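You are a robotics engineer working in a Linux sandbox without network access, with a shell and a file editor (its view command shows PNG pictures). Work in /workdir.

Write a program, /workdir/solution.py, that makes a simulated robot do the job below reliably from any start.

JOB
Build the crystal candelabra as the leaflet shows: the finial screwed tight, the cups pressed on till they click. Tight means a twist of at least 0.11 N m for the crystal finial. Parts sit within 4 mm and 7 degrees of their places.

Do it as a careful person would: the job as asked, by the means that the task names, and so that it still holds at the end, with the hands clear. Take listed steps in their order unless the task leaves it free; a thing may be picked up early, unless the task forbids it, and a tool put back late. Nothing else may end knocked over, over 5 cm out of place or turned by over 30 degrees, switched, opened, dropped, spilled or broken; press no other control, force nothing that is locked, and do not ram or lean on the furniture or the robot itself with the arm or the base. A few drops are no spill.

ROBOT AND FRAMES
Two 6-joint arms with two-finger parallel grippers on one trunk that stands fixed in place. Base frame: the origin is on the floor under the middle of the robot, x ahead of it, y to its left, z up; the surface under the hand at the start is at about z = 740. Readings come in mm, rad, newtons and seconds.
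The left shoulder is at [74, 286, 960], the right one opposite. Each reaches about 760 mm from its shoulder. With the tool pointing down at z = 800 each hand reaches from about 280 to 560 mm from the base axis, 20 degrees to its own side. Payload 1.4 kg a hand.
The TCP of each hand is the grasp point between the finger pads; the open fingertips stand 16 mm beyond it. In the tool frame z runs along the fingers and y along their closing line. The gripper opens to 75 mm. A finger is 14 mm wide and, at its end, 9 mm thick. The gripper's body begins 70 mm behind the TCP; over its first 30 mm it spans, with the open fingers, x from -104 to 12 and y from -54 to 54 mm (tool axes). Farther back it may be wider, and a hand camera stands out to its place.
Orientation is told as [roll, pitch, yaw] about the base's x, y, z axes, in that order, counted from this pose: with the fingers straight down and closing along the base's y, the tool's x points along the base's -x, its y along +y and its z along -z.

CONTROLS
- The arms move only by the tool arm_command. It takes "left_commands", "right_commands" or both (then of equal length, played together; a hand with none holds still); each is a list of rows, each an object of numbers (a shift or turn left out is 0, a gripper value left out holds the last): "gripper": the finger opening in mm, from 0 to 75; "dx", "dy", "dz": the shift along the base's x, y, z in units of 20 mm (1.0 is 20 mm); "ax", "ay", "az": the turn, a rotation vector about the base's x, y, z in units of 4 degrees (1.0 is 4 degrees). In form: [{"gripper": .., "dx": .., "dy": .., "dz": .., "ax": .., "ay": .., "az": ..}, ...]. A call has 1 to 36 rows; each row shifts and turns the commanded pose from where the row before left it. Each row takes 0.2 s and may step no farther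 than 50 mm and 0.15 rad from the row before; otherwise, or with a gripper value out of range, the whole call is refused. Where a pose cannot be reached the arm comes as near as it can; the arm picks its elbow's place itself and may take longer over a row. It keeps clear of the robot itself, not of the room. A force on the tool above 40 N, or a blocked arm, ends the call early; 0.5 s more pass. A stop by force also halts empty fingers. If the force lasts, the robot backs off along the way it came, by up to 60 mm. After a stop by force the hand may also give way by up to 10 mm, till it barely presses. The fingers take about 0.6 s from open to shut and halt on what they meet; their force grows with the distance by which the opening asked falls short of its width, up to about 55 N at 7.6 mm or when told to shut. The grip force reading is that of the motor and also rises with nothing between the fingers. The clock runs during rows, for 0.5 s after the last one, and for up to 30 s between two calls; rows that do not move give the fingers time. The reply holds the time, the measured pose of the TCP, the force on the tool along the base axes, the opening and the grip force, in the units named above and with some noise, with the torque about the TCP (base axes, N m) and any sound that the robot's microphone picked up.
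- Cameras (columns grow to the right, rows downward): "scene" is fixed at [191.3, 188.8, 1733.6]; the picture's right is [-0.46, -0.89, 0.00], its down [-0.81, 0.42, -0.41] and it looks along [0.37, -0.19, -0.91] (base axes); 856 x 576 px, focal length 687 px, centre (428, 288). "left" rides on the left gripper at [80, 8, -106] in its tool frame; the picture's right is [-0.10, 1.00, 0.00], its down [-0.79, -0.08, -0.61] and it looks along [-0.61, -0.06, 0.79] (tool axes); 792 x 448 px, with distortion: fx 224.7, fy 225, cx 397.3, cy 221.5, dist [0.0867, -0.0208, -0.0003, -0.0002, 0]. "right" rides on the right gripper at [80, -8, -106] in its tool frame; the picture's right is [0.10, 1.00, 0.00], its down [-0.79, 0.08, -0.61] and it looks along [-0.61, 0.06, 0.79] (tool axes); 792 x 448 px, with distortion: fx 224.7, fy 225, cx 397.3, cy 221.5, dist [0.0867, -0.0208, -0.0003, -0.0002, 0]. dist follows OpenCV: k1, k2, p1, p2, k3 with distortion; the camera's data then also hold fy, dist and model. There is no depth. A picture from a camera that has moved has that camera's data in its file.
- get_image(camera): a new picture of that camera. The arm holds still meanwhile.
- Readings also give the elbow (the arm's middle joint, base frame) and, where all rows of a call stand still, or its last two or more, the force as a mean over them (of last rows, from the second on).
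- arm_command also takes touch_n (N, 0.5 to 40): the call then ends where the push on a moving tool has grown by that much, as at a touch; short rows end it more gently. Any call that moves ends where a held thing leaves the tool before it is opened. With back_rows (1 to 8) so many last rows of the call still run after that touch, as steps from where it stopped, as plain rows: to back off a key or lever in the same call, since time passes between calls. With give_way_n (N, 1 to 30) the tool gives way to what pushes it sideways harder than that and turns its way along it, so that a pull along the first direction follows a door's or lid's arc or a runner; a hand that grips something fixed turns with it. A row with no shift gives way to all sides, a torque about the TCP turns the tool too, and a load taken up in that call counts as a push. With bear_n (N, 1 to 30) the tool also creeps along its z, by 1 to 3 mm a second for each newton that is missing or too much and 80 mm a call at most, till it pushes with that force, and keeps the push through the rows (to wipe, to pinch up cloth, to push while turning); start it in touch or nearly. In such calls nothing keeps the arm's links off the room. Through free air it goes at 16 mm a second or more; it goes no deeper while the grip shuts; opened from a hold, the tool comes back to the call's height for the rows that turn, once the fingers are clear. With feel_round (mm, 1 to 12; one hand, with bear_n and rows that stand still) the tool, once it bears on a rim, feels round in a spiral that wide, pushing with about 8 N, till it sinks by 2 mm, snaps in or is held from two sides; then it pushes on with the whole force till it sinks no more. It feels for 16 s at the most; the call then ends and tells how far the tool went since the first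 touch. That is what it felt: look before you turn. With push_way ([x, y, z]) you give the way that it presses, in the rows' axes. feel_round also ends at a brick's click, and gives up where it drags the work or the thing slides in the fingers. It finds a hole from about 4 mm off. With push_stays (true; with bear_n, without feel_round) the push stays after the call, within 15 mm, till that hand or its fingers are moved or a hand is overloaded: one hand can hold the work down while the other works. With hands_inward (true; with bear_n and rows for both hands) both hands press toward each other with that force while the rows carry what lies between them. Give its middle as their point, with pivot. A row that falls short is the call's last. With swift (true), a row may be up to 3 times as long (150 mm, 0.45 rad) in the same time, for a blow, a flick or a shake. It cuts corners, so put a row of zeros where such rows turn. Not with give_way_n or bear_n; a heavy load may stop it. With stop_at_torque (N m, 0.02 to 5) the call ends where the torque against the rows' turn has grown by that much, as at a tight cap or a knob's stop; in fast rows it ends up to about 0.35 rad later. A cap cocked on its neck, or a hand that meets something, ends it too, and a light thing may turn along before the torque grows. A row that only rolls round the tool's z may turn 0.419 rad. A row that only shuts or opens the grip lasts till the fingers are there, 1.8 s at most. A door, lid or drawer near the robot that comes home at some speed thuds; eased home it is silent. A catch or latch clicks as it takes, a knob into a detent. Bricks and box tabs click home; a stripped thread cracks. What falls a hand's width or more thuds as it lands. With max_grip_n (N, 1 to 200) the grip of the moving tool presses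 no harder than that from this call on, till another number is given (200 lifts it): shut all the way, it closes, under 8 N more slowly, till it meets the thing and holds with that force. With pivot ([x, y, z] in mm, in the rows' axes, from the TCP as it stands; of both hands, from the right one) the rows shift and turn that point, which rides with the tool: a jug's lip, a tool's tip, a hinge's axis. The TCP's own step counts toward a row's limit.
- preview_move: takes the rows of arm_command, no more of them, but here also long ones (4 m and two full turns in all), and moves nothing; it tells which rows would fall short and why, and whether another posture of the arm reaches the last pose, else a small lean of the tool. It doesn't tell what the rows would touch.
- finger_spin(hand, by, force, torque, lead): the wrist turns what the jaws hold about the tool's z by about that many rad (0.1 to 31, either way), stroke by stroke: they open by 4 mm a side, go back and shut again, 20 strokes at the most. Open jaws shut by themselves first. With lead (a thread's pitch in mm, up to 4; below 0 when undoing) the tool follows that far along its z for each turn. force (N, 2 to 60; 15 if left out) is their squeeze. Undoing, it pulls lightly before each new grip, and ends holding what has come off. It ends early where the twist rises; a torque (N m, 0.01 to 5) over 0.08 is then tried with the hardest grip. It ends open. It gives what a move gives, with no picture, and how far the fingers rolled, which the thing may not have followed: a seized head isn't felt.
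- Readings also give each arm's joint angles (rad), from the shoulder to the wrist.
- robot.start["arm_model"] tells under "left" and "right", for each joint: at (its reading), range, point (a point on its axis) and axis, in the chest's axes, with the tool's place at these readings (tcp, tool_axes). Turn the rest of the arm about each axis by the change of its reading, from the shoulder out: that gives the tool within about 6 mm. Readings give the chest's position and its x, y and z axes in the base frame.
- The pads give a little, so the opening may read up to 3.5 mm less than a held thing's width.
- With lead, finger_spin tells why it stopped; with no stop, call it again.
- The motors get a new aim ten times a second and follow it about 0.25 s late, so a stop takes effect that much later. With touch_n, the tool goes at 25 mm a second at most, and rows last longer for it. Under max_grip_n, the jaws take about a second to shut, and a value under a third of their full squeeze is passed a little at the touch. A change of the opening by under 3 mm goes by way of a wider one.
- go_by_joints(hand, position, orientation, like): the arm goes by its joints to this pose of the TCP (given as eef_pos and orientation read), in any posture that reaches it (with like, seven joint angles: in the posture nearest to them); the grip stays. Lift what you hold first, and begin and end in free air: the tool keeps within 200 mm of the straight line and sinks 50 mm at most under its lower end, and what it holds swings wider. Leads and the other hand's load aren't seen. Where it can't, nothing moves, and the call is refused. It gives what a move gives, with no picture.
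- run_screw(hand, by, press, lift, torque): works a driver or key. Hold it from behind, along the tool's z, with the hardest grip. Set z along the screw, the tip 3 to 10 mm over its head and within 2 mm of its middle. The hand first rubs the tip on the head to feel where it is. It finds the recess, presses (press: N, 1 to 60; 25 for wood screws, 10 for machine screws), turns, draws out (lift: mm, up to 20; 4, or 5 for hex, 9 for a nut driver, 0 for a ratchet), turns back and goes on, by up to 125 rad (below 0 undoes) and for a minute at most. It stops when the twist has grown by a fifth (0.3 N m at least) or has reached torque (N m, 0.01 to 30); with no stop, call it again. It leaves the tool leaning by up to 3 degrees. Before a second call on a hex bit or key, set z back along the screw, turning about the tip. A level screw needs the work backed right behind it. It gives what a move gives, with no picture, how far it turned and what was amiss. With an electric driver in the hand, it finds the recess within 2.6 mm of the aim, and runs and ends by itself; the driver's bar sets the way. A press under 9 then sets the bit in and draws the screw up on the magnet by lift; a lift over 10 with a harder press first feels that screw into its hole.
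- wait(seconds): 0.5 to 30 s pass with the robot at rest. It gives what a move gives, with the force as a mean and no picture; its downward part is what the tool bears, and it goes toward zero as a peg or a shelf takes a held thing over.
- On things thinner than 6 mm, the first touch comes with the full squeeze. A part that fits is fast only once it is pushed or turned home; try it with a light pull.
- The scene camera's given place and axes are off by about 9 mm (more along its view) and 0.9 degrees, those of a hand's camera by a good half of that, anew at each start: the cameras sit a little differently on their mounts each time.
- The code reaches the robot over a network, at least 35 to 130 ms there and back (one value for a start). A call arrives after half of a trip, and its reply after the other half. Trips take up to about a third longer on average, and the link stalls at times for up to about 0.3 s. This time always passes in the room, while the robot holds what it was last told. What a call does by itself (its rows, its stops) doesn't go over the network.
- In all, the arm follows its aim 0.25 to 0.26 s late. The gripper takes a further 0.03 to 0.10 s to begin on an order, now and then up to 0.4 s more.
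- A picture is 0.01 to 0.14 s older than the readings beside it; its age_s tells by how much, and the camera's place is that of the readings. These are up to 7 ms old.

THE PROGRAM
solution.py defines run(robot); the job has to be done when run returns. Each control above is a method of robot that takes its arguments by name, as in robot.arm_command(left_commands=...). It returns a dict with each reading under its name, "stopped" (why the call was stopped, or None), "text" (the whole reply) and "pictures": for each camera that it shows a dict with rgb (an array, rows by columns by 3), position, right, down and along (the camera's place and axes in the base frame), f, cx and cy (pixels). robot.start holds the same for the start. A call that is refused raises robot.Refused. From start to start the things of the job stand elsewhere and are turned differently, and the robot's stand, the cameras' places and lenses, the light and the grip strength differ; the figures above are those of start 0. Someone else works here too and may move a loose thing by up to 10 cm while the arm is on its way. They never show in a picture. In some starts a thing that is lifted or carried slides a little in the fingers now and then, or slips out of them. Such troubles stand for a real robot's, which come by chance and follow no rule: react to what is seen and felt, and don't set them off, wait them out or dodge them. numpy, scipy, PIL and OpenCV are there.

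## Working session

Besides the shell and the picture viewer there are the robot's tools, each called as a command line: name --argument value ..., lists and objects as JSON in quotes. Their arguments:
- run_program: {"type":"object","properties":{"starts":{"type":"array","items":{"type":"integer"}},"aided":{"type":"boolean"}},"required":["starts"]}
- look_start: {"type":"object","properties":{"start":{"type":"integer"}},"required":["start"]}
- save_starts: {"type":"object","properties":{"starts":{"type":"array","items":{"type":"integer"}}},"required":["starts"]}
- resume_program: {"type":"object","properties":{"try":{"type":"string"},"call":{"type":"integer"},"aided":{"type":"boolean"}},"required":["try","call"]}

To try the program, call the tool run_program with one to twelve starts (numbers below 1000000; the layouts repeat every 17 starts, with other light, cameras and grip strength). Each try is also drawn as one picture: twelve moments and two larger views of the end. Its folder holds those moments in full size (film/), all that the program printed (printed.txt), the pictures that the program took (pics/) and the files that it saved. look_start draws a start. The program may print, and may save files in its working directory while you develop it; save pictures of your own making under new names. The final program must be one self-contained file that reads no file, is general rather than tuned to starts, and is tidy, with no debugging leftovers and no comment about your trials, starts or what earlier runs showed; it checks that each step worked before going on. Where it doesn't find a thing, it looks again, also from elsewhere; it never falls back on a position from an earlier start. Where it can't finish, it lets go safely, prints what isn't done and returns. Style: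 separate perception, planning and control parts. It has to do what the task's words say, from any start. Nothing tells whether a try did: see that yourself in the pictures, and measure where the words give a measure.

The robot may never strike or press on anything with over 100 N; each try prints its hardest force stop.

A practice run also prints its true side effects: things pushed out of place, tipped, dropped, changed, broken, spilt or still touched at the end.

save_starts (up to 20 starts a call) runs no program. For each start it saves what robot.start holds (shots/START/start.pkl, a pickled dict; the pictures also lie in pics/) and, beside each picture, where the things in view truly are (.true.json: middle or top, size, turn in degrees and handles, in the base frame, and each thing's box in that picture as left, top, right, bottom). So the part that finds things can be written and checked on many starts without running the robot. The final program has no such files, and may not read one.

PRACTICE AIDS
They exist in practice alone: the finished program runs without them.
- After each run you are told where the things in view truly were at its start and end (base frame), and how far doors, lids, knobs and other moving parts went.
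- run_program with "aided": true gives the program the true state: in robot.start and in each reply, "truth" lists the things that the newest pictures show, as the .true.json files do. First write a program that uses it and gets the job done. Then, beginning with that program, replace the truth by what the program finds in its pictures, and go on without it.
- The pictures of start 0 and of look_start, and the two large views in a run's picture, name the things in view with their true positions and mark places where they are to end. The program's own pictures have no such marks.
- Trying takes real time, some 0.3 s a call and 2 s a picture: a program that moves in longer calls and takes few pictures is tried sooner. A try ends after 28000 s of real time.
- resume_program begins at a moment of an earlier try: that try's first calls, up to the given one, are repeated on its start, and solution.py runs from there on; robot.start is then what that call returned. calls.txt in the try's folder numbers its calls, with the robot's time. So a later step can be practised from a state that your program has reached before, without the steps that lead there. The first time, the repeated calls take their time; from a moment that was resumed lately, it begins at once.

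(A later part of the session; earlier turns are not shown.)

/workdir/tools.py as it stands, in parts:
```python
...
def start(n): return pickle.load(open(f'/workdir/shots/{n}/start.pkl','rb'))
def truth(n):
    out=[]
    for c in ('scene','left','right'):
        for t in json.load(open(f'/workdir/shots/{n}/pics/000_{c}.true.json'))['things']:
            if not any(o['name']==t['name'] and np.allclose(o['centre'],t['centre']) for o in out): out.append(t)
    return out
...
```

```bash
cd /workdir; cat src/10_geometry.py src/30_fit.py
```

```text
"""Builds the crystal candelabra: ball, spacer, barrel, crown, finial, drops, cups, candles.

Perception fits the outlines of the kit's shapes to the pictures of the two hand cameras.
That locates the cameras, the parts and whatever a hand holds in one common frame.
Planning picks the hand poses, and control moves the arms there and feels the parts home.
Lengths are in mm, angles in rad unless a name says otherwise, forces in N.
"""
import cv2
import numpy as np
from scipy.optimize import least_squares
from scipy.spatial import ConvexHull
from scipy.spatial.transform import Rotation

# ======================================================================== geometry

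UP = np.array([0.0, 0.0, 1.0])
FINGERS_DOWN = np.diag([-1.0, 1.0, -1.0])
DEG = np.pi / 180


def unit(v):
    v = np.asarray(v, float)
    return v / np.maximum(np.linalg.norm(v, axis=-1, keepdims=True), 1e-12)


def turn(rotvec):
    return cv2.Rodrigues(np.asarray(rotvec, float))[0]


def rotvec_of(rotation):
    return Rotation.from_matrix(rotation).as_rotvec()


def pose(position=(0, 0, 0), rotation=None):
    result = np.eye(4)
    result[:3, 3] = position
    if rotation is not None:
        result[:3, :3] = rotation
    return result


def upright(x, y, z, yaw=0.0):
    return pose((x, y, z), turn(UP * yaw))


def inverse(frame):
    return pose(-frame[:3, 3] @ frame[:3, :3], frame[:3, :3].T)


def place(frame, points):
    return np.asarray(points, float) @ frame[:3, :3].T + frame[:3, 3]


def unplace(frame, points):
    return (np.asarray(points, float) - frame[:3, 3]) @ frame[:3, :3]


def shifted(frame, shift):
    return pose(frame[:3, 3] + shift, frame[:3, :3])


def turned(frame, rotvec, about=None):
    about = frame[:3, 3] if about is None else about
    rotation = turn(rotvec)
    return pose(about + rotation @ (frame[:3, 3] - about), rotation @ frame[:3, :3])


def difference(a, b):
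    """Shift and rotation vector that take pose b to pose a."""
    return np.r_[a[:3, 3] - b[:3, 3], rotvec_of(a[:3, :3] @ b[:3, :3].T)]


def stepped(frame, step):
    return shifted(turned(frame, step[3:]), step[:3])


def swing(a, b):
    """The shortest rotation vector from direction a to direction b."""
    axis = np.cross(unit(a), unit(b))
    if np.linalg.norm(axis) < 1e-9 and np.dot(a, b) < 0:
        return np.pi * unit(np.cross(a, (0.6, 0.48, 0.64)))
    return unit(axis) * np.arctan2(np.linalg.norm(axis), unit(a) @ unit(b))


def yaw_of(frame):
    return np.arctan2(frame[1, 0], frame[0, 0])


def lean_of(frame):
    return np.arccos(np.clip(frame[2, 2], -1, 1))


def wrapped(angle, period=2 * np.pi):
    return (angle + period / 2) % period - period / 2


def heading(angle):
    return np.array([np.cos(angle), np.sin(angle), 0.0])


def spread(start, end, spacing):
    """Fractions along a line at about that spacing, and the points there."""
    count = int(np.clip(np.linalg.norm(end - start) / spacing, 1, 120))
    share = (np.arange(count) + 0.5) / count
    return start + share[:, None] * (end - start)


class Lathe:
    """A solid of revolution. Its profile (radius, height) runs from below round the outside."""

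    def __init__(self, profile, colour=None, slack=0.15, creases=(), at=(0, 0, 0), axis=UP,
                 hollow=False):
        self.profile = np.array(profile, float)
        self.colour, self.slack, self.hollow = colour, slack, hollow
        self.crease = np.isin(np.arange(1, len(profile) - 1), creases)
        self.frame = pose(at, turn(swing(UP, axis)))
        self.run = np.diff(self.profile, axis=0)
        self.normal = unit(self.run[:, ::-1] * (1, -1))
        low, high = self.profile[:, 1].min(), self.profile[:, 1].max()
        self.centre = place(self.frame, (0, 0, (low + high) / 2))
        self.radius = np.hypot(self.profile[:, 0].max(), (high - low) / 2)

    def outline(self, eye, spacing):
        """Points of the visible edges, their tangents, and outward directions (0 at creases)."""
        eye = unplace(self.frame, eye)
        r, z = self.profile.T
        count = int(np.clip(2 * np.pi * r.max() / spacing, 8, 140))
        angle = (np.arange(count) + 0.5) * 2 * np.pi / count
        radial = np.c_[np.cos(angle), np.sin(angle), np.zeros(count)]
        nr, nz = self.normal.T
        level = nr * r[:-1] - nz * (eye[2] - z[:-1])
        facing = nr[:, None] * (radial @ eye) > level[:, None]
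        convex = self.run[:-1, 0] * self.run[1:, 1] > self.run[:-1, 1] * self.run[1:, 0]
        rim = (facing[:-1] != facing[1:]) & convex[:, None]
        crease = facing[:-1] & facing[1:] & self.crease[:, None]
        thinned = np.arange(count) % np.maximum(1, r.max() // np.maximum(r[1:-1], 1))[:, None] == 0
        i, k = np.nonzero((rim | crease) & thinned)
        mean = self.normal[i] + self.normal[i + 1]
        points = [radial[k] * r[i + 1, None] + UP * z[i + 1, None]]
        tangents = [np.cross(UP, radial[k])]
        outward = [(radial[k] * mean[:, :1] + UP * mean[:, 1:]) * rim[i, k, None]]
        away, bearing = np.hypot(eye[0], eye[1]), np.arctan2(eye[1], eye[0])
        for i in np.nonzero((np.abs(level) < nr * away) & (self.run[:, 1] > 0.6 * spacing))[0]:
            for side in (-1, 1):
                out = heading(bearing + side * np.arccos(level[i] / (nr[i] * away)))
                start, end = out * r[i] + UP * z[i], out * r[i + 1] + UP * z[i + 1]
                points.append(spread(start, end, spacing))
                tangents.append(np.tile(unit(end - start), (len(points[-1]), 1)))
                outward.append(np.tile(out, (len(points[-1]), 1)))
        rotation = self.frame[:3, :3].T
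        return (place(self.frame, np.vstack(points)), np.vstack(tangents) @ rotation,
                np.vstack(outward) @ rotation)

    def hides(self, eye, points, grow):
        """Which sight lines from the eye to the points pass through the solid."""
        eye = unplace(self.frame, eye)
        ray = unplace(self.frame, points) - eye
        wall = self.run[:, 1] > 0.3
        r, z = self.profile[:-1][wall].T[:, :, None]
        dr, dz = self.run[wall].T[:, :, None]
        rise = np.where(np.abs(ray[:, 2]) < 1e-6, 1e-6, ray[:, 2])
        inset = min(grow, 0) * np.minimum(dz, 1) / 2
        a, b = (z - inset - eye[2]) / rise, (z + dz + inset - eye[2]) / rise
        first, last = np.maximum(np.minimum(a, b), 0), np.minimum(np.maximum(a, b), 1)
        slope = dr / dz
        r0 = r + slope * (eye[2] - z) + grow * np.hypot(1, slope)
        r1 = slope * rise
        square = ray[:, 0] ** 2 + ray[:, 1] ** 2 - r1 ** 2
        linear = ray[:, :2] @ eye[:2] - r0 * r1
        nearest = np.clip(-linear / np.maximum(square, 1e-9), first, last)
        inside = np.zeros(first.shape, bool)
        for t in (first, last, nearest):
            inside |= (np.hypot(eye[0] + t * ray[:, 0], eye[1] + t * ray[:, 1]) < r0 + t * r1)
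        return (inside & (first < last)).any(axis=0)

    def skin(self, count=10):
        """Points spread over the surface."""
        ring = np.array([heading(2 * np.pi * k / count) for k in range(count)])
        steps = np.vstack([spread(a, b, 6.0) for a, b in zip(self.profile, self.profile[1:])])
        points = steps[:, None, :1] * ring + steps[:, None, 1:] * UP
        return place(self.frame, points.reshape(-1, 3))


class Hull:
    """A convex solid. Edges lists the pairs of corners to look for; all rims if left out."""

    hollow = False

    def __init__(self, corners, colour=None, slack=0.15, edges=None):
        self.corners = np.array(corners, float)
        self.colour, self.slack = colour, slack
        hull = ConvexHull(self.corners)
        self.planes = hull.equations
        self.edges = [(*np.delete(face, k), i, j)
                      for i, face in enumerate(hull.simplices)
                      for k, j in enumerate(hull.neighbors[i])
                      if i < j and self.planes[i, :3] @ self.planes[j, :3] < 0.9999]
        if edges is not None:
            wanted = [set(edge) for edge in edges]
            self.edges = [edge for edge in self.edges if set(edge[:2]) in wanted]
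        self.centre = self.corners.mean(axis=0)
        self.radius = np.linalg.norm(self.corners - self.centre, axis=1).max()

    def outline(self, eye, spacing):
        facing = self.planes @ np.r_[eye, 1] > 0
        points, tangents, outward = ([np.zeros((0, 3))] for _ in range(3))
        for a, b, i, j in self.edges:
            if facing[i] != facing[j]:
                start, end = self.corners[a], self.corners[b]
                points.append(spread(start, end, spacing))
                tangents.append(np.tile(unit(end - start), (len(points[-1]), 1)))
                mean = self.planes[i, :3] + self.planes[j, :3]
                outward.append(np.tile(mean, (len(points[-1]), 1)))
        return np.vstack(points), np.vstack(tangents), np.vstack(outward)

    def hides(self, eye, points, grow):
        gap = (self.planes @ np.r_[eye, 1] - grow)[:, None]
        closing = self.planes[:, :3] @ (eye - points).T
        t = gap / np.where(np.abs(closing) < 1e-9, 1e-9, closing)
        entry = np.where(closing >= 0, t, 0).max(axis=0)
        return np.maximum(entry, 0) < np.minimum(np.where(closing < 0, t, 1).min(axis=0), 1)

    def skin(self):
        return np.vstack([spread(a, b, 12.0) for a in self.corners for b in self.corners
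                          if tuple(a) < tuple(b)])


def block(x, y, z, colour=None, slack=0.15, edges=None):
    return Hull([(a, b, c) for c in z for b in y for a in x], colour, slack, edges)


def tube(start, end, radius, colour=None, slack=0.3):
    run = np.subtract(end, start)
    return Lathe([(radius, 0), (radius, np.linalg.norm(run))], colour, slack, at=start, axis=run)


class Body:
    """A rigid thing made of solids. Its pose is kept relative to the body that bears it."""

    def __init__(self, name, solids=(), world=None, parent=None):
        self.name, self.solids, self.parent = name, list(solids), parent
        self.world = np.eye(4) if world is None else world

    @property
    def world(self):
        return self.local if self.parent is None else self.parent.world @ self.local

    @world.setter
    def world(self, frame):
        self.local = frame if self.parent is None else inverse(self.parent.world) @ frame

    @property
    def position(self):
        return self.world[:3, 3]

    def rest_on(self, parent, local=None):
        world = self.world
        self.parent = parent
        self.world = world if local is None else parent.world @ local

    def lineage(self):
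        return [self] + (self.parent.lineage() if self.parent else [])


# ====================================================================== perception


def step_up(value, low, high):
    return np.clip((value - low) / (high - low), 0, 1)


class View:
    """One picture, with the body that stands for its camera."""

    def __init__(self, picture, camera):
        self.camera = camera
        self.rgb = picture['rgb'].astype(np.float32)
        self.size = np.array(self.rgb.shape[1::-1])
        self.focal = np.array([picture['f'], picture.get('fy', picture['f'])])
        self.middle = np.array([picture['cx'], picture['cy']])
        self.lens = np.array(picture.get('dist', np.zeros(5)), float)
        self.colours = self._classify()

    def _classify(self):
        """For each of the kit's colours, how well each pixel matches it, from 0 to 1."""
        smooth = cv2.GaussianBlur(self.rgb, (0, 0), 0.6) + 3
        red, green, blue = np.moveaxis(np.log(smooth), 2, 0)
        warm, purple, light = red - blue, (red + blue) / 2 - green, smooth.max(axis=2)
        pale = (light < 245) & (np.abs(purple) < 0.12) & (warm < 0.4) & (warm > -0.15)
        pale &= light >= np.percentile(light[pale], 75) if pale.any() else False
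        white = np.median(light[pale]) if pale.any() else 180.0
        if pale.any():
            warm = warm - np.clip(np.median(warm[pale]), 0.05, 0.3)
            purple = purple - np.clip(np.median(purple[pale]), -0.08, 0.03)
        glare = step_up(light, 235, 250)
        felt = step_up(purple, 0.1, 0.2) * step_up(warm, 0.3, 0.15)
        return {
            'felt': felt,
            'gold': np.maximum(step_up(warm, 0.45, 0.7) * step_up(purple, 0.08, 0.0), 0.4 * glare),
            'wood': step_up(warm, 0.25, 0.45) * step_up(purple, 0.12, 0.04),
            'pink': step_up(purple, 0.2, 0.32) * step_up(warm, 0.15, 0.3),
            'dark': step_up(light / white, 0.55, 0.4) * step_up(np.abs(warm), 0.4, 0.25) * (1 - felt),
            'pale': step_up(purple, 0.22, 0.12) * step_up(warm, 0.5, 0.3),
        }

    def project(self, points):
        """Pixels of world points; far outside the picture for points beyond the lens's field."""
        local = unplace(self.camera.world, points)
        depth = np.maximum(local[..., 2], 1e-3)
        x, y = local[..., 0] / depth, local[..., 1] / depth
        square = x * x + y * y
        k1, k2, p1, p2 = self.lens[:4]
        gain = 1 + square * (k1 + k2 * square)
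        pixels = np.stack([x * gain + 2 * p1 * x * y + p2 * (square + 2 * x * x),
                           y * gain + 2 * p2 * x * y + p1 * (square + 2 * y * y)], -1)
        return np.where(square[..., None] < 3.3, pixels * self.focal + self.middle, -1e4)

    def pixel_rates(self, points):
        """How the pixels change with the points: an array of 2 x 3 matrices."""
        base = self.project(points)
        return np.stack([self.project(points + 0.01 * axis) - base for axis in np.eye(3)], -1) * 100

    def rays(self, pixels):
        matrix = np.array([[self.focal[0], 0, self.middle[0]], [0, self.focal[1], self.middle[1]],
                           [0, 0, 1]])
        flat = cv2.undistortPointsIter(np.array(pixels, float).reshape(-1, 1, 2), matrix, self.lens,
                                       None, None, (cv2.TERM_CRITERIA_COUNT, 20, 0))[:, 0]
        return np.c_[flat, np.ones(len(flat))] @ self.camera.world[:3, :3].T

    def on_level(self, pixels, height):
        rays = self.rays(pixels)
        eye = self.camera.position
        return eye + rays * ((height - eye[2]) / np.minimum(rays[:, 2], -1e-3))[:, None]

    def shows(self, pixels, border=3):
        return ((pixels > border) & (pixels < self.size - 1 - border)).all(axis=-1)

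    def read(self, image, pixels):
        """The image's values at the pixels, an array of rows by columns by 2."""
        pixels = pixels.astype(np.float32)
        return cv2.remap(image, pixels[..., 0], pixels[..., 1], cv2.INTER_LINEAR,
                         borderMode=cv2.BORDER_REPLICATE)

    def hidden(self, points, bodies, owners=None):
        """Which of the points lie behind one of the bodies."""
        hidden = np.zeros(len(points), bool)
        distance = np.linalg.norm(points - self.camera.position, axis=1)
        for index, body in enumerate(bodies):
            frame = body.world
            eye, local = unplace(frame, self.camera.position), unplace(frame, points)
            rays = (local - eye) / distance[:, None]
            for solid in body.solids:
                if solid.hollow:
                    continue
                offset = solid.centre - eye
                along = np.clip(rays @ offset, 0, distance)
                near = offset @ offset - 2 * along * (rays @ offset) + along ** 2
                near = (near < (solid.radius + 3) ** 2) & ~hidden
                own = owners == index if owners is not None else np.zeros(len(points), bool)
                for chosen, grow in ((near & own, -0.3), (near & ~own, 1.2)):
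                    if chosen.any():
                        ends = local[chosen] - rays[chosen] * (1.0 if grow < 0 else 6.0)
                        hidden[chosen] = solid.hides(eye, ends, grow)
        return hidden


class Outline:
    """The edges that a view should show of the bodies, as points with normals in the picture."""

    def __init__(self, view, bodies, others=(), spacing=3.5):
        self.view, self.bodies = view, list(bodies)
        rows, self.solids = [np.zeros((0, 11))], []
        for index, body in enumerate(self.bodies):
            frame = body.world
            eye = unplace(frame, view.camera.position)
            for solid in body.solids:
                if solid.slack is None:
                    continue
                away = max(np.linalg.norm(solid.centre - eye), 60)
                parts = solid.outline(eye, spacing * away / view.focal[0])
                labels = np.tile((index, len(self.solids)), (len(parts[0]), 1))
                self.solids.append(solid)
                rows.append(np.c_[place(frame, parts[0]), parts[1] @ frame[:3, :3].T,
                                  parts[2] @ frame[:3, :3].T, labels])
        rows = np.vstack(rows)
        rows = rows[view.shows(view.project(rows[:, :3]))]
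        rows = rows[~view.hidden(rows[:, :3], self.bodies + list(others), rows[:, 9])]
        self.points, self.owner, self.solid = rows[:, :3], *rows[:, 9:].T.astype(int)
        self.pixels, rates = view.project(self.points), view.pixel_rates(self.points)
        self.normal = unit(np.einsum('nij,nj->ni', rates, rows[:, 3:6])[:, ::-1] * (1, -1))
        self.rate = np.einsum('ni,nij->nj', self.normal, rates)
        side = np.einsum('nj,nj->n', self.rate, rows[:, 6:9])
        self.normal[side < 0] *= -1
        self.rate[side < 0] *= -1
        self.rim = side != 0
        slack = np.array([self.solids[k].slack for k in self.solid])
        self.noise = np.hypot(0.4, slack * np.linalg.norm(self.rate, axis=1))
        self.colour = np.array([self.solids[k].colour or '' for k in self.solid])
        self.frames = [body.world for body in self.bodies]

    def evidence(self, reach):
        """Offsets along the normals, and how much each looks like the edge that is sought."""
        offsets = np.arange(-reach - 1, reach + 1.01, 0.5)
        if not len(self.points):
            return offsets[2:-2], *np.zeros((2, 0, len(offsets) - 4))
        line = self.pixels[:, None] + offsets[:, None] * self.normal[:, None]
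        beside = 1.3 * self.normal[:, None, ::-1] * (1, -1)
        profile = sum(self.view.read(self.view.rgb, line + k * beside) for k in (-1, 0, 1)) / 3
        change = np.linalg.norm(profile[:, 3:] - profile[:, :-3], axis=2)
        contrast = (change[:, 1:] + change[:, :-1]) / 2
        level = 5 + 0.06 * profile[:, 2:-2].mean(axis=2)
        trust = contrast ** 2 / (contrast ** 2 + level ** 2)
        trust *= np.sqrt(contrast / (contrast.max(axis=1, keepdims=True) + 1e-6))
        line = line[:, 2:-2]
        for colour, match in self.view.colours.items():
            chosen = (self.colour == colour) & self.rim
            if chosen.any():
                depth = 1.8 * self.normal[chosen, None]
                inside = self.view.read(match, line[chosen] - depth)
                outside = self.view.read(match, line[chosen] + depth)
                trust[chosen] *= (0.1 + 0.9 * inside) * (1 - 0.6 * outside * inside)
        return offsets[2:-2], contrast, trust * self.view.shows(line, 1)

    def search(self, reach, keep=4):
        """Finds the best few edges across each point."""
        offsets, contrast, trust = self.evidence(reach)
        before, here, after = contrast[:, :-2], contrast[:, 1:-1], contrast[:, 2:]
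        trust = trust[:, 1:-1] * ((here > before) & (here >= after))
        peak = offsets[1:-1] + 0.25 * (before - after) / np.minimum(before - 2 * here + after, -1e-6)
        best = np.argsort(-trust, axis=1)[:, :keep]
        self.found = np.clip(np.take_along_axis(peak, best, 1), -reach, reach)
        self.trust = np.take_along_axis(trust, best, 1)

    def misfit(self, blur):
        """With the bodies where they are now: the points, their pixel errors and their weights."""
        points = self.points.copy()
        for index, body in enumerate(self.bodies):
            chosen = self.owner == index
            points[chosen] = place(body.world @ inverse(self.frames[index]), points[chosen])
        moved = np.einsum('ni,ni->n', self.view.project(points) - self.pixels, self.normal)
        errors = self.found - moved[:, None]
        odds = self.trust * np.exp(-0.5 * errors ** 2 / (blur ** 2 + self.noise[:, None] ** 2))
        total = odds.sum(axis=1) + 1e-12
        return points, (odds * errors).sum(axis=1) / total, total / (total + 0.15)

    def jacobian(self, points, body):
        """How the points' pixels move across the edges with a step of the body."""
        sign = np.array([body in other.lineage() for other in self.bodies], float)[self.owner]
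        sign -= body in self.view.camera.lineage()
        return sign[:, None] * np.c_[self.rate, np.cross(points - body.position, self.rate)]

    def support(self, body):
        """The share of the body's expected edges that the picture bears out, and their number."""
        chosen = self.owner == self.bodies.index(body)
        weights = self.misfit(0.6)[2][chosen]
        return (weights.mean() if len(weights) else 0.0), len(weights)


def freedom(shift, lean_deg=0.0, yaw_deg=0.0, lift=None):
    """How far a body may be from where it is thought to be, as one standard deviation."""
    lift = shift if lift is None else lift
    return np.maximum([shift, shift, lift, lean_deg * DEG, lean_deg * DEG, yaw_deg * DEG], 1e-5)


def fit(views, bodies, loose, reaches=(7, 3), others=()):
    """Moves the loose bodies until the outlines match the views. Returns the outlines."""
    start = {body: body.local for body in loose}
    prior = np.concatenate(list(loose.values())) ** -2.0
    for reach in reaches:
        outlines = [Outline(view, bodies, others) for view in views]
        for outline in outlines:
            outline.search(reach)
        for blur in np.geomspace(reach / 2, max(reach / 8, 0.5), 6):
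            drift = [difference(body.world, (body.parent.world if body.parent else np.eye(4))
                                @ start[body]) for body in loose]
            matrix, vector = np.diag(prior), -prior * np.concatenate(drift)
            for outline in outlines:
                points, errors, weights = outline.misfit(blur)
                jacobian = np.hstack([outline.jacobian(points, body) for body in loose])
                weighted = jacobian.T * weights / (3 * outline.noise ** 2 + blur ** 2)
                matrix += weighted @ jacobian
                vector += weighted @ errors
            steps = np.linalg.solve(matrix, vector).reshape(-1, 6)
            for body, step in sorted(zip(loose, steps), key=lambda pair: -len(pair[0].lineage())):
                body.world = stepped(body.world, step)
    for body, deviation in zip(loose, np.sqrt(np.diag(np.linalg.inv(matrix))).reshape(-1, 6)):
        body.doubt = deviation
    return outlines
```

```bash
cd /workdir; cat devkit.py explib.py kin.py tools.py; cat D.json
```

```text
exec(open('/workdir/src/10_geometry.py').read()); exec(open('/workdir/src/30_fit.py').read())
from tools import log,pics,save,grid,flip,crop,camR,start,truth
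import json,os,pickle
D=dict(mx0=355,mx1=645,my0=-345,my1=345,mz=748,bin=3,bz=746.5,
 f_r0=60,f_z0=10,f_r1=57,f_z1=13,f_r2=50,f_z2=16,f_r3=14,f_z3=25,f_r4=11,f_z4=31,f_rod=3.5,f_zr=168,f_thr=3,f_zt=177,f_top=180,f_rt=1.8,
 b_r0=10,b_r1=19.3,b_z1=11,b_z2=23,b_h=34, s_r=14.3,s_h=13,s_in=5, p_r0=10,p_r1=14,p_z1=14,p_z2=30,p_h=44,
 c_hub=11,c_h=44,c_in=5,c_R=85,c_pan=18,c_pz=26,c_pt=1.5,c_pin=2.5,c_pinz=35,c_rr=60,c_ro=10,c_ri=6,c_rz0=28,c_rz1=33,
 a_r=3,a_r0=10,a_z0=20,a_r1=35,a_z1=8,a_r2=60,a_z2=4,a_r3=80,a_z3=8,a_r4=85,a_z4=24,g_r=2,g_z0=16,g_r1=30,g_z1=18,g_r2=51,g_z2=30,
 n_r0=10,n_r1=8.5,n_z1=14,n_r2=15,n_z2=22,n_z3=32,n_r4=8,n_h=39,
 u_r0=10,u_r1=13.6,u_z1=10,u_h=32,u_in=11.3,
 d_r1=4.5,d_z1=14,d_r2=3.5,d_zh=60,d_rh=8.5,d_z3=69,d_r4=5,d_h=74,
 k_r=10.5,k_z1=97,k_r2=4.5,k_h=105,
 rx0=517,rx1=553,ry0=-337,ry1=-128,rz0=812,rz1=820,rbx1=628,rbz=753,rleg=12,rcx0=592,rcz=778)
if os.path.exists('/workdir/D.json'): D.update(json.load(open('/workdir/D.json')))
def shapes(D):
    d=type('d',(),D); S={}
    S['mat']=[block((d.mx0,d.mx1),(d.my0,d.my1),(d.mz-1.5,d.mz),'felt',edges=[(4,5),(5,7),(7,6),(6,4)])]
    S['foot']=[Lathe([(0,0),(d.f_r0,0),(d.f_r0,d.f_z0),(d.f_r1,d.f_z1),(d.f_r2,d.f_z2),(d.f_r3,d.f_z3),(d.f_r4,d.f_z4),(0,d.f_z4)],'gold',creases=(4,)),
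       Lathe([(d.f_rod,d.f_z4),(d.f_rod,d.f_zr),(d.f_thr,d.f_zr),(d.f_thr,d.f_zt),(d.f_rt,d.f_top),(0,d.f_top)])]
    S['ball']=[Lathe([(0,0),(d.b_r0,0),(d.b_r1,d.b_z1),(d.b_r1,d.b_z2),(d.b_r0,d.b_h),(0,d.b_h)],slack=.5)]
    S['spacer']=[Lathe([(0,0),(d.s_r,0),(d.s_r,d.s_h),(d.s_in,d.s_h),(0,d.s_h)],slack=.3,creases=(2,3))]
    S['barrel']=[Lathe([(0,0),(d.p_r0,0),(d.p_r1,d.p_z1),(d.p_r1,d.p_z2),(d.p_r0,d.p_h),(0,d.p_h)],'pink',slack=.3)]
    cr=[Lathe([(0,0),(d.c_hub,0),(d.c_hub,d.c_h),(0,d.c_h)],'gold')]
    for k in range(4):
        a=heading(k*np.pi/2); b=heading((k+.5)*np.pi/2)
        cr+=[Lathe([(0,d.c_pz-d.c_pt),(d.c_pan,d.c_pz-d.c_pt),(d.c_pan,d.c_pz),(0,d.c_pz)],'gold',at=a*d.c_R),
             Lathe([(d.c_pin,d.c_pz),(d.c_pin,d.c_pinz),(0,d.c_pinz)],at=a*d.c_R,slack=.3),
             Lathe([(0,d.c_rz0),(d.c_ro,d.c_rz0),(d.c_ro,d.c_rz1),(0,d.c_rz1)],'gold',at=b*d.c_rr)]
        A=[(d.a_r0,d.a_z0),(d.a_r1,d.a_z1),(d.a_r2,d.a_z2),(d.a_r3,d.a_z3),(d.a_r4,d.a_z4)]; G=[(d.a_r0,d.g_z0),(d.g_r1,d.g_z1),(d.g_r2,d.g_z2)]
        cr+=[tube(a*p[0]+UP*p[1],a*q[0]+UP*q[1],d.a_r,'gold') for p,q in zip(A,A[1:])]+[tube(b*p[0]+UP*p[1],b*q[0]+UP*q[1],d.g_r,'gold') for p,q in zip(G,G[1:])]
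    S['crown']=cr
    S['finial']=[Lathe([(0,0),(d.n_r0,0),(d.n_r1,d.n_z1)],'gold'),Lathe([(d.n_r1,d.n_z1),(d.n_r2,d.n_z2),(d.n_r2,d.n_z3),(d.n_r4,d.n_h),(0,d.n_h)],slack=.6)]
    S['cup']=[Lathe([(0,0),(d.u_r0,0),(d.u_r1,d.u_z1),(d.u_r1,d.u_h),(d.u_in,d.u_h),(0,d.u_h)],slack=.25,creases=(3,4))]
    S['drop']=[Lathe([(0,0),(d.d_r1,d.d_z1),(d.d_r2,d.d_zh)],'pink',slack=.3),Lathe([(0,d.d_zh),(d.d_rh,d.d_zh),(d.d_rh,d.d_z3),(d.d_r4,d.d_h),(0,d.d_h)],slack=.3)]
    S['candle']=[Lathe([(0,0),(d.k_r,0),(d.k_r,d.k_z1),(d.k_r2,d.k_h),(0,d.k_h)],'pale')]
    S['rack']=[block((d.rx0,d.rx1),(d.ry0,d.ry1),(d.rz0,d.rz1),'wood'),block((d.rx0,d.rbx1),(d.ry0,d.ry1),(748,d.rbz),'wood'),
       block((d.rx0,d.rx1),(d.ry0,d.ry0+d.rleg),(d.rbz,d.rz0),'wood'),block((d.rx0,d.rx1),(d.ry1-d.rleg,d.ry1),(d.rbz,d.rz0),'wood'),block((d.rcx0,d.rbx1),(d.ry0,d.ry1),(d.rbz,d.rcz),'wood')]
    return S
def layout(S,T=None):
    B=[Body('mat',S['mat']),Body('rack',S['rack']),Body('foot',S['foot'],upright(495,-5,748)),Body('crown',S['crown'],upright(540,230,748,np.pi/4)),
      Body('ball',S['ball'],upright(390,295,748)),Body('spacer',S['spacer'],upright(390,220,748)),Body('barrel',S['barrel'],upright(390,150,748)),Body('finial',S['finial'],upright(383,-230,748))]
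    for y in (-150,-205,-260,-315): B+=[Body('cup',S['cup'],upright(455,y,748)),Body('drop',S['drop'],upright(535,y,760)),Body('candle',S['candle'],upright(610,y,756))]
    if T:
        for t in T:
            if 'barrel' in t['name']: B[6].world=upright(*t['centre'][:2],748)
    return B
def finger(side,w,grow=0):
    pts=[(7,0,16),(7,2.7,16),(-8,0,16),(-8,2.7,16),(7,7.5,-11),(7,24.5,-50),(7,24.5,-66),(7,0,-66),(-45,0,-29),(-90,0,-62),(-90,24.5,-62),(-90,24.5,-70),(-90,0,-70)]
    return Hull([(x,side*(y+w/2),z) for x,y,z in pts],'dark',None)
def gripper(w): return [finger(1,w),finger(-1,w),block((-104,16),(-54,54),(-100,-58),'dark',None),Lathe([(32,-190),(32,-100)],slack=None,at=(-44,0,0))]
def draw(view,outlines=None,bodies=None,others=(),k=2,box=None):
    im=cv2.resize(view.rgb.astype(np.uint8),None,fx=k,fy=k,interpolation=cv2.INTER_CUBIC)
    o=Outline(view,bodies,others); o.search(3); w=o.misfit(.6)[2]
    for (u,v),ww in zip(o.pixels,w): cv2.circle(im,(int((u+.5)*k*8-4),int((v+.5)*k*8-4)),8,(0,255,0) if ww>.4 else (255,60,60),-1,cv2.LINE_AA,3)
    if box: im=im[box[1]*k:box[3]*k,box[0]*k:box[2]*k]
    return flip(im)
def records(run):
    L=log(run); out=[]; last=None
    for d in L:
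        if 'left_eef_pos' in d: last=d
        if 'pictures' in d:
            for c,p in d['pictures'].items():
                if c!='scene' and last is not None: out.append(dict(cam=c,pic=p,rd=last,truth=d.get('truth'),tag=d['tag'],run=run))
    return out
def toolpose(rd,h): return pose(rd[h+'_eef_pos'],Rotation.from_euler('xyz',rd[h+'_orientation']).as_matrix()@FINGERS_DOWN)
def mkview(r):
    hand=Body('hand',gripper(r['rd'][r['cam']+'_width']),toolpose(r['rd'],r['cam'])); p=r['pic']
    cam=Body('cam',(),pose(p['position'],camR(p)),hand); return View(p,cam),hand
import numpy as np, pickle, time, os
from scipy.spatial.transform import Rotation as Rot
np.set_printoptions(precision=2,suppress=True,linewidth=170)
R0=np.diag([-1.,1,-1])
def rpy2R(o): return Rot.from_euler('xyz',o).as_matrix()@R0
def R2rpy(R): return Rot.from_matrix(R@R0.T).as_euler('xyz')
def tool(yaw,tilt,roll=0):
    return Rot.from_euler('ZYX',[yaw,-tilt,roll],degrees=True).as_matrix()@R0
class Rig:
    def __init__(s,robot):
        s.r=robot; s.last=robot.start; s.log=[]; s.cmd={h:s.pose(h) for h in('left','right')}
    def pose(s,h): return np.array(s.last[h+'_eef_pos'],float),rpy2R(s.last[h+'_orientation'])
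    def rec(s,tag,rep,pics=False):
        d={k:v for k,v in rep.items() if k!='pictures'}; d['tag']=tag; d['cmd']=dict(s.cmd)
        if pics: d['pictures']={c:dict(p) for c,p in rep['pictures'].items()}
        s.log.append(d)
        if 'left_eef_pos' in rep and 'right_eef_pos' in rep: s.last=rep
        else: s.last={**s.last,**rep}
    def rows(s,h,p,R,step=30,rot=6,grip=None,hold=0):
        p0,Rc=s.cmd[h]; d=np.array(p,float)-p0; w=np.degrees(Rot.from_matrix(R@Rc.T).as_rotvec())
        n=int(max(1,np.ceil(np.linalg.norm(d)/step),np.ceil(np.linalg.norm(w)/rot)))
        row=dict(dx=d[0]/n/20,dy=d[1]/n/20,dz=d[2]/n/20,ax=w[0]/n/4,ay=w[1]/n/4,az=w[2]/n/4)
        row={k:float(v) for k,v in row.items()}
        if grip is not None: row['gripper']=grip
        return [dict(row) for _ in range(n)]+[{'dx':0.0} for _ in range(hold)]
    def go(s,h,p,R=None,step=30,rot=6,grip=None,hold=0,tag='',**kw):
        if R is None: R=s.cmd[h][1]
        rows=s.rows(h,p,R,step,rot,grip,hold); t=time.time()
        rep=s.r.arm_command(**{h+'_commands':rows},**kw); s.cmd[h]=(np.array(p,float),R); s.rec(tag,rep)
        pm,Rm=s.pose(h)
        print(f'{tag} {h} t={rep["t"]} to',np.array(p,float),'err',pm-p,np.degrees(Rot.from_matrix(Rm@R.T).as_rotvec()),'F',rep[h+'_contact_force'],'w',rep[h+'_width'],rep[h+'_grip_force'],rep['stopped'],list(rep.get('pictures',{})),round(time.time()-t,1))
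        return rep
    def pic(s,cam,tag=''):
        rep=s.r.get_image(camera=cam); s.rec(tag,rep,True); return rep
    def dump(s): pickle.dump(s.log,open('log.pkl','wb'))
import numpy as np
from scipy.spatial.transform import Rotation as Rot
from scipy.optimize import least_squares
R0=np.diag([-1.,1,-1])
def rpy2R(o): return Rot.from_euler('xyz',o).as_matrix()@R0
def R2rpy(R): return Rot.from_matrix(R@R0.T).as_euler('xyz')
class Kin:
    def __init__(s,start,hand):
        m=start['arm_model'][hand]; s.at=np.array(m['at']); s.rng=np.array(m['range']); s.pt=np.array(m['point']); s.ax=np.array(m['axis'])
        s.tcp=np.array(m['tcp']); s.R=np.array(m['tool_axes']).T; s.c=np.array(start['chest position']); s.idx=[0,1,3,4,5,6]
    def fk(s,q,full=False):
        R=np.eye(3); t=np.zeros(3); pts=[]; axs=[]
        for i in s.idx:
            pts.append(R@s.pt[i]+t+s.c); a=s.ax[i]/np.linalg.norm(s.ax[i]); axs.append(R@a)
            Ri=Rot.from_rotvec(a*(q[i]-s.at[i])).as_matrix()
            t=t+R@(s.pt[i]-Ri@s.pt[i]); R=R@Ri
        if full: return R@s.tcp+t+s.c,R@s.R,np.array(pts),np.array(axs)
        return R@s.tcp+t+s.c,R@s.R
    def ik(s,p,R,q0=None):
        q=np.array(s.at if q0 is None else q0,float)
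        def f(x):
            q[s.idx]=x; pp,RR=s.fk(q); return np.r_[pp-p,200*Rot.from_matrix(RR@R.T).as_rotvec()]
        r=least_squares(f,np.clip(q[s.idx],s.rng[s.idx,0]+1e-3,s.rng[s.idx,1]-1e-3),bounds=(s.rng[s.idx,0],s.rng[s.idx,1]))
        q[s.idx]=r.x; return q,np.linalg.norm(r.fun)
import pickle, json, numpy as np, cv2, glob
from PIL import Image
def start(n): return pickle.load(open(f'/workdir/shots/{n}/start.pkl','rb'))
def truth(n):
    out=[]
    for c in ('scene','left','right'):
        for t in json.load(open(f'/workdir/shots/{n}/pics/000_{c}.true.json'))['things']:
            if not any(o['name']==t['name'] and np.allclose(o['centre'],t['centre']) for o in out): out.append(t)
    return out
def save(name,img): Image.fromarray(np.ascontiguousarray(img).astype(np.uint8)).save(f'/workdir/tmp/{name}.png')
def up(img,k): return cv2.resize(img,None,fx=k,fy=k,interpolation=cv2.INTER_CUBIC)
def grid(imgs,cols):
    h=max(i.shape[0] for i in imgs); w=max(i.shape[1] for i in imgs)
    rows=(len(imgs)+cols-1)//cols
    g=np.zeros((rows*h,cols*w,3),np.uint8)
    for k,i in enumerate(imgs):
        if i.ndim==2: i=np.dstack([i]*3)
        g[k//cols*h:k//cols*h+i.shape[0],k%cols*w:k%cols*w+i.shape[1]]=i
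    return g
def log(run): return pickle.load(open(glob.glob(f'/workdir/runs/{run:03d}_*/log.pkl')[0],'rb'))
def pics(run): return [(c,p,d) for d in log(run) if 'pictures' in d for c,p in d['pictures'].items()]
def flip(im): return np.ascontiguousarray(im[::-1,::-1])
from scipy.spatial.transform import Rotation as Rot
np.set_printoptions(precision=2,suppress=True,linewidth=170)
def camR(p):
    R=np.array([p['right'],p['down'],p['along']]).T
    u,_,v=np.linalg.svd(R); return u@v
def proj(p,X,R=None,C=None):
    R=camR(p) if R is None else R; C=np.array(p['position']) if C is None else C
    Y=(np.asarray(X,float)-C)@R; x=Y[...,0]/Y[...,2]; y=Y[...,1]/Y[...,2]
    if 'dist' in p:
        k1,k2,p1,p2,k3=p['dist']; r2=x*x+y*y; d=1+k1*r2+k2*r2*r2
        x,y=x*d+2*p1*x*y+p2*(r2+2*x*x),y*d+p1*(r2+2*y*y)+2*p2*x*y
    return np.stack([p['f']*x+p['cx'],p.get('fy',p['f'])*y+p['cy']],-1)
def circ(c,r,n=40):
    a=np.linspace(0,2*np.pi,n,endpoint=False); return np.array(c)+np.c_[r*np.cos(a),r*np.sin(a),0*a]
def crop(im,x0,y0,x1,y1,k,ticks=10,fl=False):
    c=cv2.resize(im[y0:y1,x0:x1],None,fx=k,fy=k,interpolation=cv2.INTER_CUBIC)
    if fl: c=flip(c)
    H,W=c.shape[:2]
    if ticks:
      for x in range((x0//ticks+1)*ticks,x1,ticks):
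        u=int((x-x0+.5)*k); u=W-u if fl else u; cv2.line(c,(u,0),(u,6),(0,255,0)); cv2.putText(c,str(x),(u-12,18),0,.35,(0,255,0))
      for y in range((y0//ticks+1)*ticks,y1,ticks):
        v=int((y-y0+.5)*k); v=H-v if fl else v; cv2.line(c,(0,v),(6,v),(0,255,0)); cv2.putText(c,str(y),(8,v+4),0,.35,(0,255,0))
    return c
def rays(p,uv,R=None):
    R=camR(p) if R is None else R
    K=np.array([[p['f'],0,p['cx']],[0,p.get('fy',p['f']),p['cy']],[0,0,1]])
    xy=cv2.undistortPointsIter(np.asarray(uv,float).reshape(-1,1,2),K,np.array(p.get('dist',np.zeros(5))),None,None,(3,50,1e-9)).reshape(-1,2)
    return np.c_[xy,np.ones(len(xy))]@R.T
def back(p,uv,z,R=None,C=None):
    C=np.array(p['position']) if C is None else C
    d=rays(p,uv,R); return C+d*((z-C[2])/d[:,2])[:,None]
{"mx0": 346.856, "mx1": 642.513, "my0": -353.143, "my1": 342.906, "mz": 748, "bin": 3, "bz": 746.5, "f_r0": 60, "f_z0": 13.7, "f_r1": 56.481, "f_z1": 16.224, "f_r2": 52.694, "f_z2": 18.539, "f_r3": 16.915, "f_z3": 24.898, "f_r4": 11.718, "f_z4": 34.525, "f_rod": 2.86, "f_zr": 168, "f_thr": 2.666, "f_zt": 178, "f_top": 180, "f_rt": 1.6, "b_r0": 10.684, "b_r1": 19.551, "b_z1": 9.957, "b_z2": 23.4, "b_h": 34, "s_r": 14.1, "s_h": 13, "s_in": 4.965, "p_r0": 9.715, "p_r1": 14.115, "p_z1": 11.921, "p_z2": 31.075, "p_h": 44, "c_hub": 12.6, "c_h": 43.336, "c_in": 5, "c_R": 84.861, "c_pan": 17.434, "c_pz": 26.418, "c_pt": 1.5, "c_pin": 2.793, "c_pinz": 32.72, "c_rr": 61.862, "c_ro": 10.153, "c_ri": 6, "c_rz0": 25.106, "c_rz1": 31.026, "a_r": 3.382, "a_r0": 10, "a_z0": 16.023, "a_r1": 37.82, "a_z1": 4.637, "a_r2": 58.772, "a_z2": 4.089, "a_r3": 77.893, "a_z3": 8.898, "a_r4": 87.751, "a_z4": 22.674, "g_r": 2.171, "g_z0": 11.867, "g_r1": 29.929, "g_z1": 16.293, "g_r2": 51.456, "g_z2": 28.221, "n_r0": 10.732, "n_r1":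 8.815, "n_z1": 16.774, "n_r2": 14.6, "n_z2": 20.019, "n_z3": 31.99, "n_r4": 8.445, "n_h": 39, "u_r0": 10.763, "u_r1": 14.504, "u_z1": 11.293, "u_h": 32, "u_in": 12.069, "d_r1": 4.487, "d_z1": 17.215, "d_r2": 3.152, "d_zh": 58.116, "d_rh": 9.113, "d_z3": 69.495, "d_r4": 4.511, "d_h": 74, "k_r": 10.608, "k_z1": 101.905, "k_r2": 4.753, "k_h": 110.045, "rx0": 519.171, "rx1": 550.762, "ry0": -338.492, "ry1": -126.402, "rz0": 808.093, "rz1": 817.869, "rbx1": 631.302, "rbz": 756.251, "rleg": 9.213, "rcx0": 587.83, "rcz": 779.515}
```

View /workdir/start0/pics/000_scene.png

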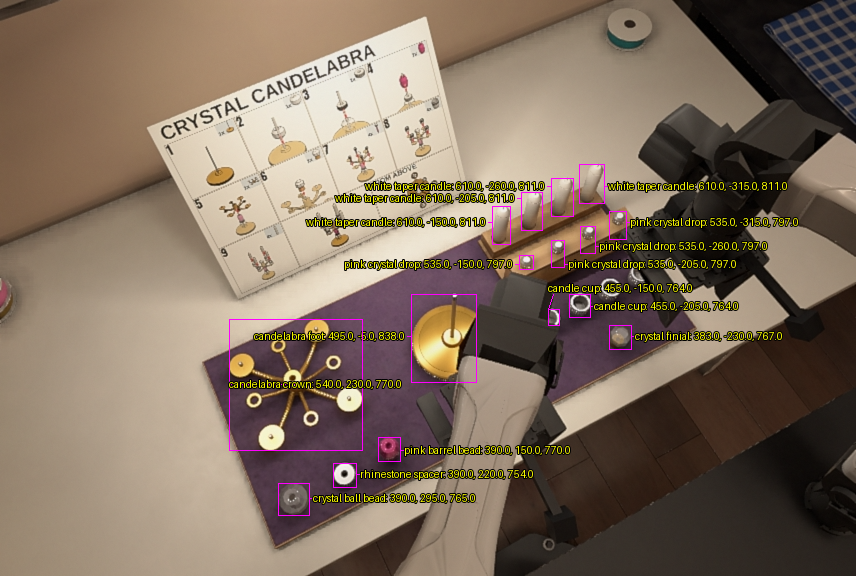

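```bash
cd /workdir; cat t1.py t2.py exp2.py; ls tmp | head -80; python3 -c "
from tools import *
import json
for t in truth(0): print(json.dumps(t))
s=start(0); print(s.keys()); print(json.dumps(s['arm_model']['right']))
"
```

```text
from devkit import *
import time
S=shapes(D); out=[]
R=records(5)
for i in (8,13,19,23,25,29):
    r=R[i]; B=layout(S,r['truth']); v,hand=mkview(r); T0=hand.world; t=time.time()
    o=fit([v],B,{hand:freedom(8,4,4)},(30,20,12,6,3),[hand])
    d=difference(hand.world,T0); print(i,r['cam'],d[:3],d[3:]/DEG,len(o[0].points),round(time.time()-t,2))
    out.append(draw(v,bodies=B,others=[hand],k=2,box=(150,0,650,300)))
save('a',grid(out,2))
from devkit import *; from kin import Kin
np.set_printoptions(precision=2,suppress=True,linewidth=170)
P=pickle.load(open('poses.pkl','rb'))
for run,st in ((3,14),(5,0)):
  for h in ('left','right'):
    K=Kin(start(st),h); Q=[p for p in P if p[0]==run and p[1]==h]
    def feats(rd):
        p,R,pts,axs=K.fk(rd[h+'_joint angles'],True); J=np.array([np.r_[np.cross(a,p-o),a] for o,a in zip(pts,axs)]).T
        masses=[(1.3,(pts[1]+pts[2])/2,2),(1.0,(pts[2]+pts[3])/2,3),(.4,pts[4],4),(.4,pts[5],5),(.7,pts[5]*.6+p*.4,6)]
        tau=np.array([sum(m*9.8*np.cross(c-pts[j],-UP)@axs[j]/1000 for m,c,k in masses if k>j) for j in range(6)])
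        tool=np.zeros((6,6)); tool[:3,:3]=R; tool[3:,3:]=R
        return J,tau,tool,p
    Y=np.array([difference(q[4],q[3]) for q in Q]); F=[feats(q[2]) for q in Q]; W=np.array([1,1,1,200,200,200])
    for name,mk,sg in (('tool',lambda J,t,T,p:T,[8]*3+[.1]*3),('joints+mount',lambda J,t,T,p:np.c_[J,T],[.03]*6+[6]*3+[.01]*3),('+sag',lambda J,t,T,p:np.c_[J,T,(J*t)[:,1:4]],[.03]*6+[6]*3+[.01]*3+[.005,.005,.02]),('+base',lambda J,t,T,p:np.c_[J,T,(J*t)[:,1:4],np.eye(6)[:,:3]],[.03]*6+[6]*3+[.01]*3+[.005,.005,.02]+[5]*3)):
        A=np.vstack([mk(*f)*W[:,None] for f in F]); y=(Y*W).ravel(); sg=np.array(sg)
        x=np.linalg.solve(A.T@A+np.diag(.5/sg**2),A.T@y); res=(y-A@x).reshape(-1,6)/W; res[:,3:]/=DEG
        print(run,h,len(Q),name,res.std(0),'|',np.where(sg<1,x/DEG,x))
    if run==5: print(np.c_[Y[:,:3],Y[:,3:]/DEG,res])
def run(robot):
    g=Rig(robot)
    def V(h,p,yaw,tilt,roll=0,**k):
        g.go(h,p,tool(yaw,tilt,roll),hold=1,**k); g.pic(h)
    try:
        g.pic('left'); g.pic('right')
        g.go('left',(330,300,960),tool(0,0)); g.go('right',(330,-330,960),tool(0,0))
        g.go('left',(420,500,900)); g.go('right',(420,-470,900)); g.pic('scene')
        for h,y in (('left',500),('right',-470)):
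            g.go(h,(440,y,800),tool(0,0),hold=2)
            for w in (75,50,25,0):
                g.go(h,g.cmd[h][0],grip=w,hold=3); g.pic(h,'grip')
            g.go(h,(420,y,900),grip=75)
        V('left',(350,300,900),0,10)
        V('left',(390,295,815),0,40); V('left',(390,220,810),-10,45); V('left',(390,150,825),-20,45)
        V('left',(470,230,830),0,55); V('left',(530,230,830),0,45); V('left',(540,230,825),-10,20);V('left',(540,230,840),40,10);V('left',(540,230,840),-50,20)
        V('left',(430,80,830),-40,50); V('left',(460,40,850),-36,50);V('left',(460,40,940),-36,50); V('left',(495,-5,970),-36,40)
        V('left',(495,-5,1000),-36,35)
        g.go('left',(400,150,960),tool(-20,30))
        V('right',(380,-230,900),0,10); V('right',(383,-230,815),10,45); V('right',(455,-230,815),0,45); V('right',(455,-180,830),20,30)
        V('right',(490,-230,860),0,50); V('right',(560,-230,880),0,50); V('right',(600,-230,910),0,50); V('right',(560,-230,910),40,30);V('right',(560,-260,910),-30,30)
        V('right',(450,-80,940),36,45); V('right',(495,-5,970),36,40)
        g.go('right',(400,-100,960),tool(36,40))
        g.go('left',(400,60,960),tool(-36,40)); g.pic('left'); g.pic('right')
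        g.go('right',(400,-60,960),tool(0,20),grip=20,hold=2); g.pic('left'); g.pic('scene')
    finally:
        g.dump()
a.png
b.png
c.png
leaf.png
{"name": "candelabra foot", "centre": [495.0, -5.0, 838.0], "size": [120.0, 120.0, 180.0], "yaw": -90.0, "tilt": 0, "foot_top_z": [748.0, 928.0], "box": [411, 294, 476, 382]}
{"name": "crystal ball bead", "centre": [390.0, 295.0, 765.0], "size": [40.0, 40.0, 34.0], "yaw": -90.0, "tilt": 0, "foot_top_z": [748.0, 782.0], "box": [278, 483, 309, 515]}
{"name": "rhinestone spacer", "centre": [390.0, 220.0, 754.0], "size": [30.0, 30.0, 13.0], "yaw": -90.0, "tilt": 0, "foot_top_z": [748.0, 761.0], "box": [333, 463, 356, 487]}
{"name": "pink barrel bead", "centre": [390.0, 150.0, 770.0], "size": [29.0, 29.0, 44.0], "yaw": -90.0, "tilt": 0, "foot_top_z": [748.0, 792.0], "box": [378, 437, 400, 461]}
{"name": "candelabra crown", "centre": [540.0, 230.0, 770.0], "size": [206.0, 206.0, 45.0], "yaw": -45.0, "tilt": 0, "foot_top_z": [747.0, 792.0], "box": [229, 319, 362, 450]}
{"name": "pink crystal drop", "centre": [535.0, -150.0, 797.0], "size": [18.0, 18.0, 74.0], "yaw": -90.0, "tilt": 0, "foot_top_z": [760.0, 834.0], "box": [519, 255, 533, 269]}
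{"name": "white taper candle", "centre": [610.0, -150.0, 811.0], "size": [21.0, 21.0, 110.0], "yaw": -90.0, "tilt": 0, "foot_top_z": [756.0, 866.0], "box": [492, 206, 510, 244]}
{"name": "pink crystal drop", "centre": [535.0, -205.0, 797.0], "size": [18.0, 18.0, 74.0], "yaw": -90.0, "tilt": 0, "foot_top_z": [760.0, 834.0], "box": [551, 240, 564, 267]}
{"name": "white taper candle", "centre": [610.0, -205.0, 811.0], "size": [21.0, 21.0, 110.0], "yaw": -90.0, "tilt": 0, "foot_top_z": [756.0, 866.0], "box": [521, 192, 542, 230]}
{"name": "pink crystal drop", "centre": [535.0, -260.0, 797.0], "size": [18.0, 18.0, 74.0], "yaw": -90.0, "tilt": 0, "foot_top_z": [760.0, 834.0], "box": [580, 226, 595, 253]}
{"name": "white taper candle", "centre": [610.0, -260.0, 811.0], "size": [21.0, 21.0, 110.0], "yaw": -90.0, "tilt": 0, "foot_top_z": [756.0, 866.0], "box": [551, 178, 573, 216]}
{"name": "pink crystal drop", "centre": [535.0, -315.0, 797.0], "size": [18.0, 18.0, 74.0], "yaw": -90.0, "tilt": 0, "foot_top_z": [760.0, 834.0], "box": [609, 211, 626, 239]}
{"name": "white taper candle", "centre": [610.0, -315.0, 811.0], "size": [21.0, 21.0, 110.0], "yaw": -90.0, "tilt": 0, "foot_top_z": [756.0, 866.0], "box": [579, 164, 604, 203]}
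{"name": "crystal finial", "centre": [383.0, -230.0, 767.0], "size": [31.0, 31.0, 39.0], "yaw": 180.0, "tilt": 0, "foot_top_z": [748.0, 787.0], "box": [609, 325, 631, 349]}
{"name": "candle cup", "centre": [455.0, -150.0, 764.0], "size": [29.0, 29.0, 32.0], "yaw": 180.0, "tilt": 0, "foot_top_z": [748.0, 780.0], "box": [548, 309, 559, 325]}
{"name": "candle cup", "centre": [455.0, -205.0, 764.0], "size": [29.0, 29.0, 32.0], "yaw": 180.0, "tilt": 0, "foot_top_z": [748.0, 780.0], "box": [569, 294, 590, 317]}
dict_keys(['stopped', 'text', 't', 'left_eef_pos', 'left_orientation', 'left_contact_force', 'left_ft_torque', 'left_width', 'left_grip_force', 'left_joint angles', 'left_elbow', 'right_eef_pos', 'right_orientation', 'right_contact_force', 'right_ft_torque', 'right_width', 'right_grip_force', 'right_joint angles', 'right_elbow', 'chest position', 'chest axes', 'pictures', 'arm_model'])
{"at": [0.23824, 0.17977, 0.0, 1.49278, 1.4673, 1.56608, 0.23736], "range": [[-2.58309, 3.01942], [-1.53589, 2.05949], [0.0, 0.0], [0.03491, 3.05433], [-1.53589, 1.53589], [0.03491, 3.10669], [-2.05949, 2.05949]], "point": [[60.0, -300.0, -40.9], [79.4, -295.3, 0.0], [79.4, -295.3, 0.0], [125.3, -284.1, 259.7], [368.0, -225.2, 294.6], [406.6, -215.8, 220.6], [368.2, -225.0, 185.3]], "axis": [[0.0, 0.0, 1.0], [-0.236, 0.9718, 0.0], [0.0, 0.0, 0.0], [-0.236, 0.9718, 0.0], [-0.236, 0.9718, 0.0], [-0.9718, -0.236, -0.0019], [0.0007, 0.005, -1.0]], "slides": [false, false, false, false, false, false, false], "tcp": [324.3, -224.4, 54.2], "tool_axes": [[-1.0, -0.0009, -0.0007], [-0.0009, 1.0, 0.005], [0.0007, 0.005, -1.0]]}
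```

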